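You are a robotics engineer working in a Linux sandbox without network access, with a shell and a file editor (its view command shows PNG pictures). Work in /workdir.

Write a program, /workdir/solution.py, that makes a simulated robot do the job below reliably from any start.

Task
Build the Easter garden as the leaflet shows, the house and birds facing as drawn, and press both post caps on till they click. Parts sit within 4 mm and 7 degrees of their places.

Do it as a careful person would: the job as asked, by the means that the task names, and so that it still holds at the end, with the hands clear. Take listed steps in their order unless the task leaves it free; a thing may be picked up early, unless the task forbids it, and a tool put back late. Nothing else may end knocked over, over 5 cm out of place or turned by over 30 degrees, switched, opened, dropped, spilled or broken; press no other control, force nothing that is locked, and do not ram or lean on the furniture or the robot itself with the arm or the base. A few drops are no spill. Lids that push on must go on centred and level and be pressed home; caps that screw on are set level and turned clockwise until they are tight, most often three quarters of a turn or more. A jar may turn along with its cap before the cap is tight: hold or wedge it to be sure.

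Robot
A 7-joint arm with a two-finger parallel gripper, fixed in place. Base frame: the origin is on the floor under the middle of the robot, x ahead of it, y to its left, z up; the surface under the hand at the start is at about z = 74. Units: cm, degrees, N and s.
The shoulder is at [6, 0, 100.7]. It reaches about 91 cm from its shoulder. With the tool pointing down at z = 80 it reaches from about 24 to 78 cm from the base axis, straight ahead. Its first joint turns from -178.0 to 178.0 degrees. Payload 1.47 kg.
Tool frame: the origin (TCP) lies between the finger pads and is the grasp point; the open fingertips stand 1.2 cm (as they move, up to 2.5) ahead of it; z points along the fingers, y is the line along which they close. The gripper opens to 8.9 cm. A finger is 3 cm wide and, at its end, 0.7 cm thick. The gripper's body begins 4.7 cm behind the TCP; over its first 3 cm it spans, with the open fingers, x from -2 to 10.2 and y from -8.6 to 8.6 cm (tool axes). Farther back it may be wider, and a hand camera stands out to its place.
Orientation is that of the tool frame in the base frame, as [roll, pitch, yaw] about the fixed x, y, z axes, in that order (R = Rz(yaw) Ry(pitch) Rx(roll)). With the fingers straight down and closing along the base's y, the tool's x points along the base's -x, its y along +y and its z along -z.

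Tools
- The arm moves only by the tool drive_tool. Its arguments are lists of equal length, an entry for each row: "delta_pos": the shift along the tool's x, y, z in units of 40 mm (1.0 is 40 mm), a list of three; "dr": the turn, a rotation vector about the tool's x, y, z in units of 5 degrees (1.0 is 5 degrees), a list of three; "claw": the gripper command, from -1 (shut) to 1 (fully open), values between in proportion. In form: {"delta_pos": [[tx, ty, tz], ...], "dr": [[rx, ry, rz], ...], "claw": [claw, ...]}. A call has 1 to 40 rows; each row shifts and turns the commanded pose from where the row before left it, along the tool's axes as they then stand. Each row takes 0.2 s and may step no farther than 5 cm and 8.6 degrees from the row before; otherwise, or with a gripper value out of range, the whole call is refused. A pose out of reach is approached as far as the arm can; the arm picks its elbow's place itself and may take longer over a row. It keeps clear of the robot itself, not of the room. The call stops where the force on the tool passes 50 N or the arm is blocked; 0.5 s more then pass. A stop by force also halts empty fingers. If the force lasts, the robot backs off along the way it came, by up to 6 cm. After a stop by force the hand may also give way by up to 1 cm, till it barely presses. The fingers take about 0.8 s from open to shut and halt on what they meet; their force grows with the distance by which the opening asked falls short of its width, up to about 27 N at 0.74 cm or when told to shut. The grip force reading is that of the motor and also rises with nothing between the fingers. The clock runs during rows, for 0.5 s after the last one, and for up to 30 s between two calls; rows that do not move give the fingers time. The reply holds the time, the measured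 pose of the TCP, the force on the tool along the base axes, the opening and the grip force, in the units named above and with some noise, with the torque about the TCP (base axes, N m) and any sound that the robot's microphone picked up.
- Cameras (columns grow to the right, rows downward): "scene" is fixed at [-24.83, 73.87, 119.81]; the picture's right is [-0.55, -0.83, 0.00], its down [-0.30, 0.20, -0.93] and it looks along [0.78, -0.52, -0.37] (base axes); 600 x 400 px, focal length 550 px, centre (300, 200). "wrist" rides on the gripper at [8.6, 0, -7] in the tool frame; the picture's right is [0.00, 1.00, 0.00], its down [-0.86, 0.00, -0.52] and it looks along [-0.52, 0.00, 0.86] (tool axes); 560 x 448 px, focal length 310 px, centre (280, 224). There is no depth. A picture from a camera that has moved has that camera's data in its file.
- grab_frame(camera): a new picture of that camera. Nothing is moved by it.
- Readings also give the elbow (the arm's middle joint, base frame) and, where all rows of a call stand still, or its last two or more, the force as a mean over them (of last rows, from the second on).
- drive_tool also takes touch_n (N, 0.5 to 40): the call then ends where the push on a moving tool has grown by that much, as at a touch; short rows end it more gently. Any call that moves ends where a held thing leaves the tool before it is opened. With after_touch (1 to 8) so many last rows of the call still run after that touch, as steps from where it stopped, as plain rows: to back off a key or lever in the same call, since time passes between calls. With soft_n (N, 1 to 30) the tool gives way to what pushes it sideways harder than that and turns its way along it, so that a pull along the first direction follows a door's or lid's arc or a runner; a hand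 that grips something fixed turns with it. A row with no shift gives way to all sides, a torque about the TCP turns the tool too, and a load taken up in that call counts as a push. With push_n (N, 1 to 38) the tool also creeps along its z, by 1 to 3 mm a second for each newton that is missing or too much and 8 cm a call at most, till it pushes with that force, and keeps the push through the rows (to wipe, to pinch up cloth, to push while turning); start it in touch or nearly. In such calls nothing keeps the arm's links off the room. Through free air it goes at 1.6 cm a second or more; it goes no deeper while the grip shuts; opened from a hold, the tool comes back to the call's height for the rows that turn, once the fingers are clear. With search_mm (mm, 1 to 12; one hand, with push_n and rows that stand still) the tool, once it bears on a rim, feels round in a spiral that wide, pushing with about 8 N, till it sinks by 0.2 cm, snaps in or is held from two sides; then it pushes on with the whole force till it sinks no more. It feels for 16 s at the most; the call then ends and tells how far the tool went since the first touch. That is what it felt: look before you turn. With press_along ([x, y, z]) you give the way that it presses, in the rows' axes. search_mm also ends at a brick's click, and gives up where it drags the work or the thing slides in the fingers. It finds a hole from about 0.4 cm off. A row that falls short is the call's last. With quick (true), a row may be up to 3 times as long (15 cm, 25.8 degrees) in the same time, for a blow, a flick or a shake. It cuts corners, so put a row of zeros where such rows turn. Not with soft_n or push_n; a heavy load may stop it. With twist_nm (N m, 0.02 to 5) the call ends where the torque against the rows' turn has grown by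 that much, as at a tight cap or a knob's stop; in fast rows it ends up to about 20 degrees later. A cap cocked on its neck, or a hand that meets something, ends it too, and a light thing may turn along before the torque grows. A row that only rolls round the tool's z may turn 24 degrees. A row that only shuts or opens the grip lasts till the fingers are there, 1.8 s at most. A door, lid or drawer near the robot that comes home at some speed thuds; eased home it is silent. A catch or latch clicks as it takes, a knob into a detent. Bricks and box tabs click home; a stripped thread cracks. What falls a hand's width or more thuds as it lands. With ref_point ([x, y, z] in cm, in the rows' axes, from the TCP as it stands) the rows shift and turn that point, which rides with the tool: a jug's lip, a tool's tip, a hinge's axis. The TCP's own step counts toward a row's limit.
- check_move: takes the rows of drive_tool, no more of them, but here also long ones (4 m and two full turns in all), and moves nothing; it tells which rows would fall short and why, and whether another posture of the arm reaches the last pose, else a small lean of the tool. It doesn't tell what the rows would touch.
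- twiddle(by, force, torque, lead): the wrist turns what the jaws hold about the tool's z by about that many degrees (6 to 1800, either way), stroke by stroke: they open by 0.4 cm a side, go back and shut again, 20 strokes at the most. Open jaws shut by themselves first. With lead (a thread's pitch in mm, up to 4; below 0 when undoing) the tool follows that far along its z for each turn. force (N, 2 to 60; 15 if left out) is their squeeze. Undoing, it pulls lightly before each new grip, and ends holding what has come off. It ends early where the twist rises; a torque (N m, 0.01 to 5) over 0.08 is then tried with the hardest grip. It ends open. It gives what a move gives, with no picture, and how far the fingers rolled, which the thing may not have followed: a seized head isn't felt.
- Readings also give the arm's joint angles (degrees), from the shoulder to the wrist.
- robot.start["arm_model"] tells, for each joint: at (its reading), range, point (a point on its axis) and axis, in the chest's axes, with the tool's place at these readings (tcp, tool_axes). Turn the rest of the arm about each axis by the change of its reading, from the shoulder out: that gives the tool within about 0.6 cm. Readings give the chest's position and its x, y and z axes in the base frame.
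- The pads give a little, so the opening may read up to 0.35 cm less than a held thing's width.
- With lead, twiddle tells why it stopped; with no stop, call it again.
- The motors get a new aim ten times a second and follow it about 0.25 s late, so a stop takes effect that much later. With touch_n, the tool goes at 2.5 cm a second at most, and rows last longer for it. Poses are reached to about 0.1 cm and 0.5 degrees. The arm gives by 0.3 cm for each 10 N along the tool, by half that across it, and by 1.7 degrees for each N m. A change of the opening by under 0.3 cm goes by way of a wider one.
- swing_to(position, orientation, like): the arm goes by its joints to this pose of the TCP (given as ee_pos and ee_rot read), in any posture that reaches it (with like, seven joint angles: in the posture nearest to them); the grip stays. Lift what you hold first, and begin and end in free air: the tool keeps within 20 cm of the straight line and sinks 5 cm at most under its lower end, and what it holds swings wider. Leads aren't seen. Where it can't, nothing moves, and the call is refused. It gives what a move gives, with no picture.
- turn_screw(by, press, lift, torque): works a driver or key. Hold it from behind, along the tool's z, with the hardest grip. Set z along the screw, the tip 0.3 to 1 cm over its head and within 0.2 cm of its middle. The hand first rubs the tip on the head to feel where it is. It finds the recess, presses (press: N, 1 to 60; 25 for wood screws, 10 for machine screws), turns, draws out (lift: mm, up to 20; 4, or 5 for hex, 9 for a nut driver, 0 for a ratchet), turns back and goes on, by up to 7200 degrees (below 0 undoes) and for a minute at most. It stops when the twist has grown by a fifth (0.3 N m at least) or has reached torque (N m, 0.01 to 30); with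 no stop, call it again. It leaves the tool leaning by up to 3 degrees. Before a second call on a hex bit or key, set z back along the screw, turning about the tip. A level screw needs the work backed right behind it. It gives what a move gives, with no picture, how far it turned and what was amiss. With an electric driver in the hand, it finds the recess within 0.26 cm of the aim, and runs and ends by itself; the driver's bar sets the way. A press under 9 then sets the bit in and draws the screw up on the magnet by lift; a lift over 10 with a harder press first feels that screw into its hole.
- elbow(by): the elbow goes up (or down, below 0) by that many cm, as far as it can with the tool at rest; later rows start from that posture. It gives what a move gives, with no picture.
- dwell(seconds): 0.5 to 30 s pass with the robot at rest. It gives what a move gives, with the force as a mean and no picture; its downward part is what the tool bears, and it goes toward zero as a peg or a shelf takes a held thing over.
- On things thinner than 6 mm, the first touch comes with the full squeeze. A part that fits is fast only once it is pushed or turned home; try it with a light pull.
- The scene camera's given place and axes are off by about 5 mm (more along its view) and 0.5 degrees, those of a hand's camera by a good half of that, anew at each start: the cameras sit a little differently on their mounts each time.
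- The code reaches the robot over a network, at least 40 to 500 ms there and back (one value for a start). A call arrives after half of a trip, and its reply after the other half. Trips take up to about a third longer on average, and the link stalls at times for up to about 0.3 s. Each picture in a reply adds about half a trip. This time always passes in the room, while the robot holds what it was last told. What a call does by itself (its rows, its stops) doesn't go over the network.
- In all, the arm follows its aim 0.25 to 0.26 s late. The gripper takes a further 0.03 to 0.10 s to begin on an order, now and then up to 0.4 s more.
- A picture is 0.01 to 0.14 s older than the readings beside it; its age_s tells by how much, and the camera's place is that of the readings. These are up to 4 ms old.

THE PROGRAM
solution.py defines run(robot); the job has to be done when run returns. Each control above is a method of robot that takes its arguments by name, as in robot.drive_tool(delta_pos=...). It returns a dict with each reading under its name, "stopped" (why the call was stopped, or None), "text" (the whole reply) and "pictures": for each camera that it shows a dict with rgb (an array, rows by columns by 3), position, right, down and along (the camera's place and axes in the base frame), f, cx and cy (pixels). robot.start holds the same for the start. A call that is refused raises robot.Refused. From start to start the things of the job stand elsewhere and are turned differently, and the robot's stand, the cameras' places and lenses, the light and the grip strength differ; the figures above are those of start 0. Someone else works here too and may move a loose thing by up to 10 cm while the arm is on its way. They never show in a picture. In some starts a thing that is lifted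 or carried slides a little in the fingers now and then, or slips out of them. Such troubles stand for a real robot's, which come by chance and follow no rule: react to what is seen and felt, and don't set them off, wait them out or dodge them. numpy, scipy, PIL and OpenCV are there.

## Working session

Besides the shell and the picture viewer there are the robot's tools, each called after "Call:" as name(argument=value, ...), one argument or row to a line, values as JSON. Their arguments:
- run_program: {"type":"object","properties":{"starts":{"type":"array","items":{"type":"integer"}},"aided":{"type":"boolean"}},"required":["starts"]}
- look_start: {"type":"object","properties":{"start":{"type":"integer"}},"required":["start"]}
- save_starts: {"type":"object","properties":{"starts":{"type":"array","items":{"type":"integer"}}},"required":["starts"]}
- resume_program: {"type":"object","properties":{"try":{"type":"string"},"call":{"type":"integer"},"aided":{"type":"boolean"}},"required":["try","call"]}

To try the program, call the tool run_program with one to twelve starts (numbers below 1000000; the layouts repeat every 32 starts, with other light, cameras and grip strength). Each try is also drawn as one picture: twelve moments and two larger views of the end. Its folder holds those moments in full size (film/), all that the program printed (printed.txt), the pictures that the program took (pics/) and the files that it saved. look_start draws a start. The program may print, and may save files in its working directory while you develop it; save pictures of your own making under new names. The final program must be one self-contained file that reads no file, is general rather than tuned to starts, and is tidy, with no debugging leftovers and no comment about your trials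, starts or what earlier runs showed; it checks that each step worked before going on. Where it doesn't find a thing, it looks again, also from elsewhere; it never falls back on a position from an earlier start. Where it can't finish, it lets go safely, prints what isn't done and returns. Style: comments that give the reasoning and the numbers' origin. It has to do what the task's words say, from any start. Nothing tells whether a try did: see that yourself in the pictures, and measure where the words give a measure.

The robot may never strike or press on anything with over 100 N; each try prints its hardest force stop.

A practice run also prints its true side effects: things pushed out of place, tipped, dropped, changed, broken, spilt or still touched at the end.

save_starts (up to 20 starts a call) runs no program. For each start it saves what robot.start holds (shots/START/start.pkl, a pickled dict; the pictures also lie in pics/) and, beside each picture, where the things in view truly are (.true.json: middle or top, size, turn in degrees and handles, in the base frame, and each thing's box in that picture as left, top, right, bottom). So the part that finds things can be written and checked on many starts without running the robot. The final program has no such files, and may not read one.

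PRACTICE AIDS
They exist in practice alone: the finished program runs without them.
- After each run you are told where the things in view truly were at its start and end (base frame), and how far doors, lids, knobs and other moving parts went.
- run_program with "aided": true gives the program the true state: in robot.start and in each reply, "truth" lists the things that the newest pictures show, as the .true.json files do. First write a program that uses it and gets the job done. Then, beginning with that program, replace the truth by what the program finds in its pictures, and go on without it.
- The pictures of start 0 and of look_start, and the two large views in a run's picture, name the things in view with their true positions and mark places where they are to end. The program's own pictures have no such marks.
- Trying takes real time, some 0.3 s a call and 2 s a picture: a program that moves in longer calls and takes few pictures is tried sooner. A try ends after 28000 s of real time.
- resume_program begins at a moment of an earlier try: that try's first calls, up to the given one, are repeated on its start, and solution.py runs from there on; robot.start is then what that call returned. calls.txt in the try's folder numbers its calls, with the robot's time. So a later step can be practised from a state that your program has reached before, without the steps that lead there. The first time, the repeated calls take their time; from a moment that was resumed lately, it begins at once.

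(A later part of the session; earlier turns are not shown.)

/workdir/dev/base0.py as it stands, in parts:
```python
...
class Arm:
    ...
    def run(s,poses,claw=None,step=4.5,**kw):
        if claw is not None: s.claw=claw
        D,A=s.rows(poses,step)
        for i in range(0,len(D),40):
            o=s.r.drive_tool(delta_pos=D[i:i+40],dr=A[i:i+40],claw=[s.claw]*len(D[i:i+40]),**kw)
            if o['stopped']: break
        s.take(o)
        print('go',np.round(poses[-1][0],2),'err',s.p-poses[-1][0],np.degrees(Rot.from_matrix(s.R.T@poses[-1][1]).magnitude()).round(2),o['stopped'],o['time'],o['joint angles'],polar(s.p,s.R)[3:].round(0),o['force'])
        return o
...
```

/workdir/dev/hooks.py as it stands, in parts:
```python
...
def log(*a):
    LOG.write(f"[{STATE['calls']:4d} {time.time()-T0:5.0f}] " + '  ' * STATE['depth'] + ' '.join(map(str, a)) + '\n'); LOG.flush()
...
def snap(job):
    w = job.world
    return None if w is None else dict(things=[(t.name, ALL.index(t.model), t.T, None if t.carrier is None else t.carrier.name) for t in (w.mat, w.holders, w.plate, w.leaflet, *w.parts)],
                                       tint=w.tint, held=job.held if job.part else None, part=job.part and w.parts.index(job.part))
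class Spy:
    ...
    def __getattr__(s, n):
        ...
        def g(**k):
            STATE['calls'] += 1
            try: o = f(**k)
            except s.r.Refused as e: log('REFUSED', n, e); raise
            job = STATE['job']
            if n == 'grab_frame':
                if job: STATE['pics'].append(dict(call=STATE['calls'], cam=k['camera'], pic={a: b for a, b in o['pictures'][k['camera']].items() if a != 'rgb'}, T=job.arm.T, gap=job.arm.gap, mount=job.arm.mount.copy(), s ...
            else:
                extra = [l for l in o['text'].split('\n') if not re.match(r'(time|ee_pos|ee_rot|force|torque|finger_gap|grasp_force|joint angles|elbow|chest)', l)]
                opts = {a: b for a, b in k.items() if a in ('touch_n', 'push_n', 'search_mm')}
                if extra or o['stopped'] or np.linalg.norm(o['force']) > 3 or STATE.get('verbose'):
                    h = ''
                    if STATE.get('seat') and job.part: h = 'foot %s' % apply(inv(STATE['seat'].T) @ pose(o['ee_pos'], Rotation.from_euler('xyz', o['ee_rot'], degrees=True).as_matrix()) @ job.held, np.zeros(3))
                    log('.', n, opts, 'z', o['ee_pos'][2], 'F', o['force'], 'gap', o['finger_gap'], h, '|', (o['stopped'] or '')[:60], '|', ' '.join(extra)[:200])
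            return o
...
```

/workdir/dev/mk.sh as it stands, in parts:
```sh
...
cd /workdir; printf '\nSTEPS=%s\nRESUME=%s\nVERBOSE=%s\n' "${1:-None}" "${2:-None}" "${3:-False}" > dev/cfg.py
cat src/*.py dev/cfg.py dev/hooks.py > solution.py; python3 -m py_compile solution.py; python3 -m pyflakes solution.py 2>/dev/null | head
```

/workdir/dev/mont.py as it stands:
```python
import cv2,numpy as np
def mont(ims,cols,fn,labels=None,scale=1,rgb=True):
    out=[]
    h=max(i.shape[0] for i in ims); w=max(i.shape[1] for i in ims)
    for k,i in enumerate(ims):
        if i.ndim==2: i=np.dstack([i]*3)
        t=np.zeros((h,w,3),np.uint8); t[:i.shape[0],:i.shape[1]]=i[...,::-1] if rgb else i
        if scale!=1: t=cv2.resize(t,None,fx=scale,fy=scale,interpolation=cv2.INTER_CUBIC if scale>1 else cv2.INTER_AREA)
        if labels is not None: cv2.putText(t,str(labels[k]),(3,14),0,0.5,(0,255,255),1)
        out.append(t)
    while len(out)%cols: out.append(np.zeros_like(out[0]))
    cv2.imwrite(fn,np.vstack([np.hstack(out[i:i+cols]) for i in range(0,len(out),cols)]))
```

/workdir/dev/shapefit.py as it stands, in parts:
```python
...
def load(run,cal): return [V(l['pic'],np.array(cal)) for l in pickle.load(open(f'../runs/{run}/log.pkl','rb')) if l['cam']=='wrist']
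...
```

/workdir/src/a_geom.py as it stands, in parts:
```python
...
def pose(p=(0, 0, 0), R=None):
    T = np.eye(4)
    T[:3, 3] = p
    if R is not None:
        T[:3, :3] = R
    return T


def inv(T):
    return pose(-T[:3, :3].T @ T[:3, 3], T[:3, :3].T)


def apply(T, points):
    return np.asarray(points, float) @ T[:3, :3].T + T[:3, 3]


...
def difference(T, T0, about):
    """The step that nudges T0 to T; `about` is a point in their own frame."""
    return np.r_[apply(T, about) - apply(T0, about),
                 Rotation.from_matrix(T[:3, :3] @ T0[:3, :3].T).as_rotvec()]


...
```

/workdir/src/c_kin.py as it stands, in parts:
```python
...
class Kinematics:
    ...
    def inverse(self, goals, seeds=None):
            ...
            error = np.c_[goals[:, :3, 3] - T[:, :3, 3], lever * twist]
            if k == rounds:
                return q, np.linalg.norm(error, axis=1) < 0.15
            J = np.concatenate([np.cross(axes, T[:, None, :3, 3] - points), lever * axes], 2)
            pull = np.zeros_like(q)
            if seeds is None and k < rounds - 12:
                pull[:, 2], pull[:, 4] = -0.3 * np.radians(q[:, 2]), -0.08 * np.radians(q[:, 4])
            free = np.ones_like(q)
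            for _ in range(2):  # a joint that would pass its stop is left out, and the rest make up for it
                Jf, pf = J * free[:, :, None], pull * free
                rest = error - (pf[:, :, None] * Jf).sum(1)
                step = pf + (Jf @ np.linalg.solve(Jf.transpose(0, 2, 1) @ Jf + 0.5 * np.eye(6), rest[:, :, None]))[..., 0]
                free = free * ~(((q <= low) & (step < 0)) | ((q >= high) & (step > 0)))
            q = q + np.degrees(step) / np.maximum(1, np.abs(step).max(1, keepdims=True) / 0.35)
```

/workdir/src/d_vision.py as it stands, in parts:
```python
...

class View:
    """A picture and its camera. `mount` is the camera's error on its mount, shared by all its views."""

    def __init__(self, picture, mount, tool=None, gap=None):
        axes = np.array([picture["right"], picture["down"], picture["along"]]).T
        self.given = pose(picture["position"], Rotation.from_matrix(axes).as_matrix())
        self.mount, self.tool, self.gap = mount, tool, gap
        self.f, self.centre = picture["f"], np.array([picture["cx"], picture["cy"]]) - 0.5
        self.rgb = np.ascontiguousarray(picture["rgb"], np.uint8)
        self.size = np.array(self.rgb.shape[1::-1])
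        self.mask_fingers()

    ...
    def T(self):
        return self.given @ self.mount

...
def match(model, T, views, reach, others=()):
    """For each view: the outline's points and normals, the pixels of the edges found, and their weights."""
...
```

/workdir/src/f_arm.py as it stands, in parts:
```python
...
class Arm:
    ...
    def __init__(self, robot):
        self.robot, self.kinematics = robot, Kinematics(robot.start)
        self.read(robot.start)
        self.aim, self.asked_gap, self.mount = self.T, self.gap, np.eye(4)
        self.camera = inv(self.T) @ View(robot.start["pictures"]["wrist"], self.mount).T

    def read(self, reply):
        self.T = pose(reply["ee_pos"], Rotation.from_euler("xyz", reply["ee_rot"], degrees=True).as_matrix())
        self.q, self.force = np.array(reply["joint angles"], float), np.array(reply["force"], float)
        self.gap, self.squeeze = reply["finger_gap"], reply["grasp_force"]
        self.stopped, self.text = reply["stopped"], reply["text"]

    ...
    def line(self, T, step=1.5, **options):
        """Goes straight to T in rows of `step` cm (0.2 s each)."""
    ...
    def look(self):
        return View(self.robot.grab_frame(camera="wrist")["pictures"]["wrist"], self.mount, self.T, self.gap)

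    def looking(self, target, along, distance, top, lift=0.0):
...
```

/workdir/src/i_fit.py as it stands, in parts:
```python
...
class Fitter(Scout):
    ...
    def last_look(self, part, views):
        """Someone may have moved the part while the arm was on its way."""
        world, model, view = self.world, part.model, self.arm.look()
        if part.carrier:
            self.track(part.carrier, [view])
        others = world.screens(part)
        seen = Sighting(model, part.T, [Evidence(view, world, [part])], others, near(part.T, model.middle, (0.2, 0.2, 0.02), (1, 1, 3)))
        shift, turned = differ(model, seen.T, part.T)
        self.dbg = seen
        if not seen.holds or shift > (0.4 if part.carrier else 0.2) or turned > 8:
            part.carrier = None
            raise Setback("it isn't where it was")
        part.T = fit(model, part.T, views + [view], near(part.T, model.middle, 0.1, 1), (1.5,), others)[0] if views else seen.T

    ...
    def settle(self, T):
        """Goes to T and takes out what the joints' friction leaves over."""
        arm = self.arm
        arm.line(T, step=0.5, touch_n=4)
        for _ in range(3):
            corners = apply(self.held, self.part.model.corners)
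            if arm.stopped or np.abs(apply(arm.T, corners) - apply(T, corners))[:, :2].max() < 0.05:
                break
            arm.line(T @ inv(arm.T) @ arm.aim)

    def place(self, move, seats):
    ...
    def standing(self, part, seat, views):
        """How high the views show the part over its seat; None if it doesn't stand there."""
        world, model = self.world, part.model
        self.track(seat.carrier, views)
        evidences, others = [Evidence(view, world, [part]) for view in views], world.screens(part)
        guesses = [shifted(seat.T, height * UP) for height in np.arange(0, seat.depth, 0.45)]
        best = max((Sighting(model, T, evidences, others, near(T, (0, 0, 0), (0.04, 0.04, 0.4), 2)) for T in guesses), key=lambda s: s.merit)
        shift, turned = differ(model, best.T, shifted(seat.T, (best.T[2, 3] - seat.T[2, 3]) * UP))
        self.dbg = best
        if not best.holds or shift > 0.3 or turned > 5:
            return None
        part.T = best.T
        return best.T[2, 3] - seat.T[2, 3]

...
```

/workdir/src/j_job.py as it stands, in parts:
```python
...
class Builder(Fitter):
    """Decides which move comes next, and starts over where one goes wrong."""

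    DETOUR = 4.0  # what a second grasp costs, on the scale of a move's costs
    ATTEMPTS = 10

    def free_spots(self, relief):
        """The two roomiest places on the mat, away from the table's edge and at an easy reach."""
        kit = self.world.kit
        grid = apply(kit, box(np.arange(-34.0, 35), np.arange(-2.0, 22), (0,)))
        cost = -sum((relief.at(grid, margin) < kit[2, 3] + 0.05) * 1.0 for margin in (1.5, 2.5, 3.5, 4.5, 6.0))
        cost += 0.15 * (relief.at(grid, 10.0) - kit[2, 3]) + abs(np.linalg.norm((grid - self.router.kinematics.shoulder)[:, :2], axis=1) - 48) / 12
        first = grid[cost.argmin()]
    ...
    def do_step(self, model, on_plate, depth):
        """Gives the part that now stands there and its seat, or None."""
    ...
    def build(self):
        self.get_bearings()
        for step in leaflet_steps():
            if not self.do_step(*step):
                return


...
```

Call:
run_program(
  starts=[10],
)

```text
start 10: the program ran to its end; ended at 486 s after 341 calls; force stops 0; side effects: none; picture: runs/010_start10/film.png
truly, at the start (base frame, cm): fence picket middle [52.0, 18.5, 78.6], turned -90.0 degrees; fence picket middle [52.0, 13.5, 78.6], turned -90.0 degrees; fence picket middle [52.0, 8.5, 78.6], turned -90.0 degrees; fence picket middle [45.0, 18.5, 78.6], turned -90.0 degrees; fence picket middle [45.0, 13.5, 78.6], turned -90.0 degrees; fence picket middle [45.0, 8.5, 78.6], turned -90.0 degrees; fence post middle [37.5, 16.0, 78.0], turned -90.0 degrees; fence post middle [37.5, 9.5, 78.0], turned -90.0 degrees; fence rail middle [31.0, -12.0, 75.8], turned -90.0 degrees; hen house middle [30.5, -44.0, 78.0], turned 169.0 degrees; hen house roof middle [40.5, -48.3,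 76.0], turned -180.0 degrees; wooden tulip middle [48.9, -51.1, 75.0], turned 36.0 degrees; wooden tulip middle [49.7, -41.1, 75.3], turned -19.0 degrees; wooden tulip middle [38.7, -38.7, 75.3], turned 100.0 degrees; wooden hen middle [25.6, -16.7, 77.7], turned 0.0 degrees; peg chick middle [30.0, -50.2, 77.3], turned 20.0 degrees
truly, at the end (base frame, cm): fence picket middle [51.6, -20.4, 79.3], turned 90.0 degrees; fence picket middle [51.6, -17.0, 79.3], turned 90.0 degrees; fence picket middle [51.6, -13.6, 79.3], turned 90.0 degrees; fence picket middle [51.6, -10.2, 79.3], turned 90.0 degrees; fence picket middle [51.6, -6.8, 79.3], turned 91.0 degrees; fence picket middle [51.6, -3.4, 79.3], turned 90.0 degrees; fence post middle [51.6, -23.9, 78.7], turned -90.0 degrees; fence post middle [51.5, 0.1, 78.7], turned -88.0 degrees; fence rail middle [31.0, -12.0, 75.8], turned -90.0 degrees; hen house middle [30.5, -44.0, 78.0], turned 169.0 degrees; hen house roof middle [40.5, -48.3, 76.0], turned -180.0 degrees; wooden tulip middle [48.9, -51.1, 75.0], turned 36.0 degrees; wooden tulip middle [49.7, -41.1, 75.3], turned -19.0 degrees; wooden tulip middle [38.7, -38.7, 75.3], turned 100.0 degrees; wooden hen middle [25.6, -16.7, 77.7], turned 0.0 degrees; peg chick middle [30.0, -50.2, 77.3], turned 20.0 degrees
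The picket: it doesn't stand in its place.
The picket: it isn't where it was.
The picket: it isn't where it was.
The picket: it isn't where it was.
The picket: it isn't where it was.
The picket: it isn't where it was.
The picket: it isn't where it was.
The picket: it isn't where it was.
The picket: it isn't where it was.
The picket: it isn't where it was.
```

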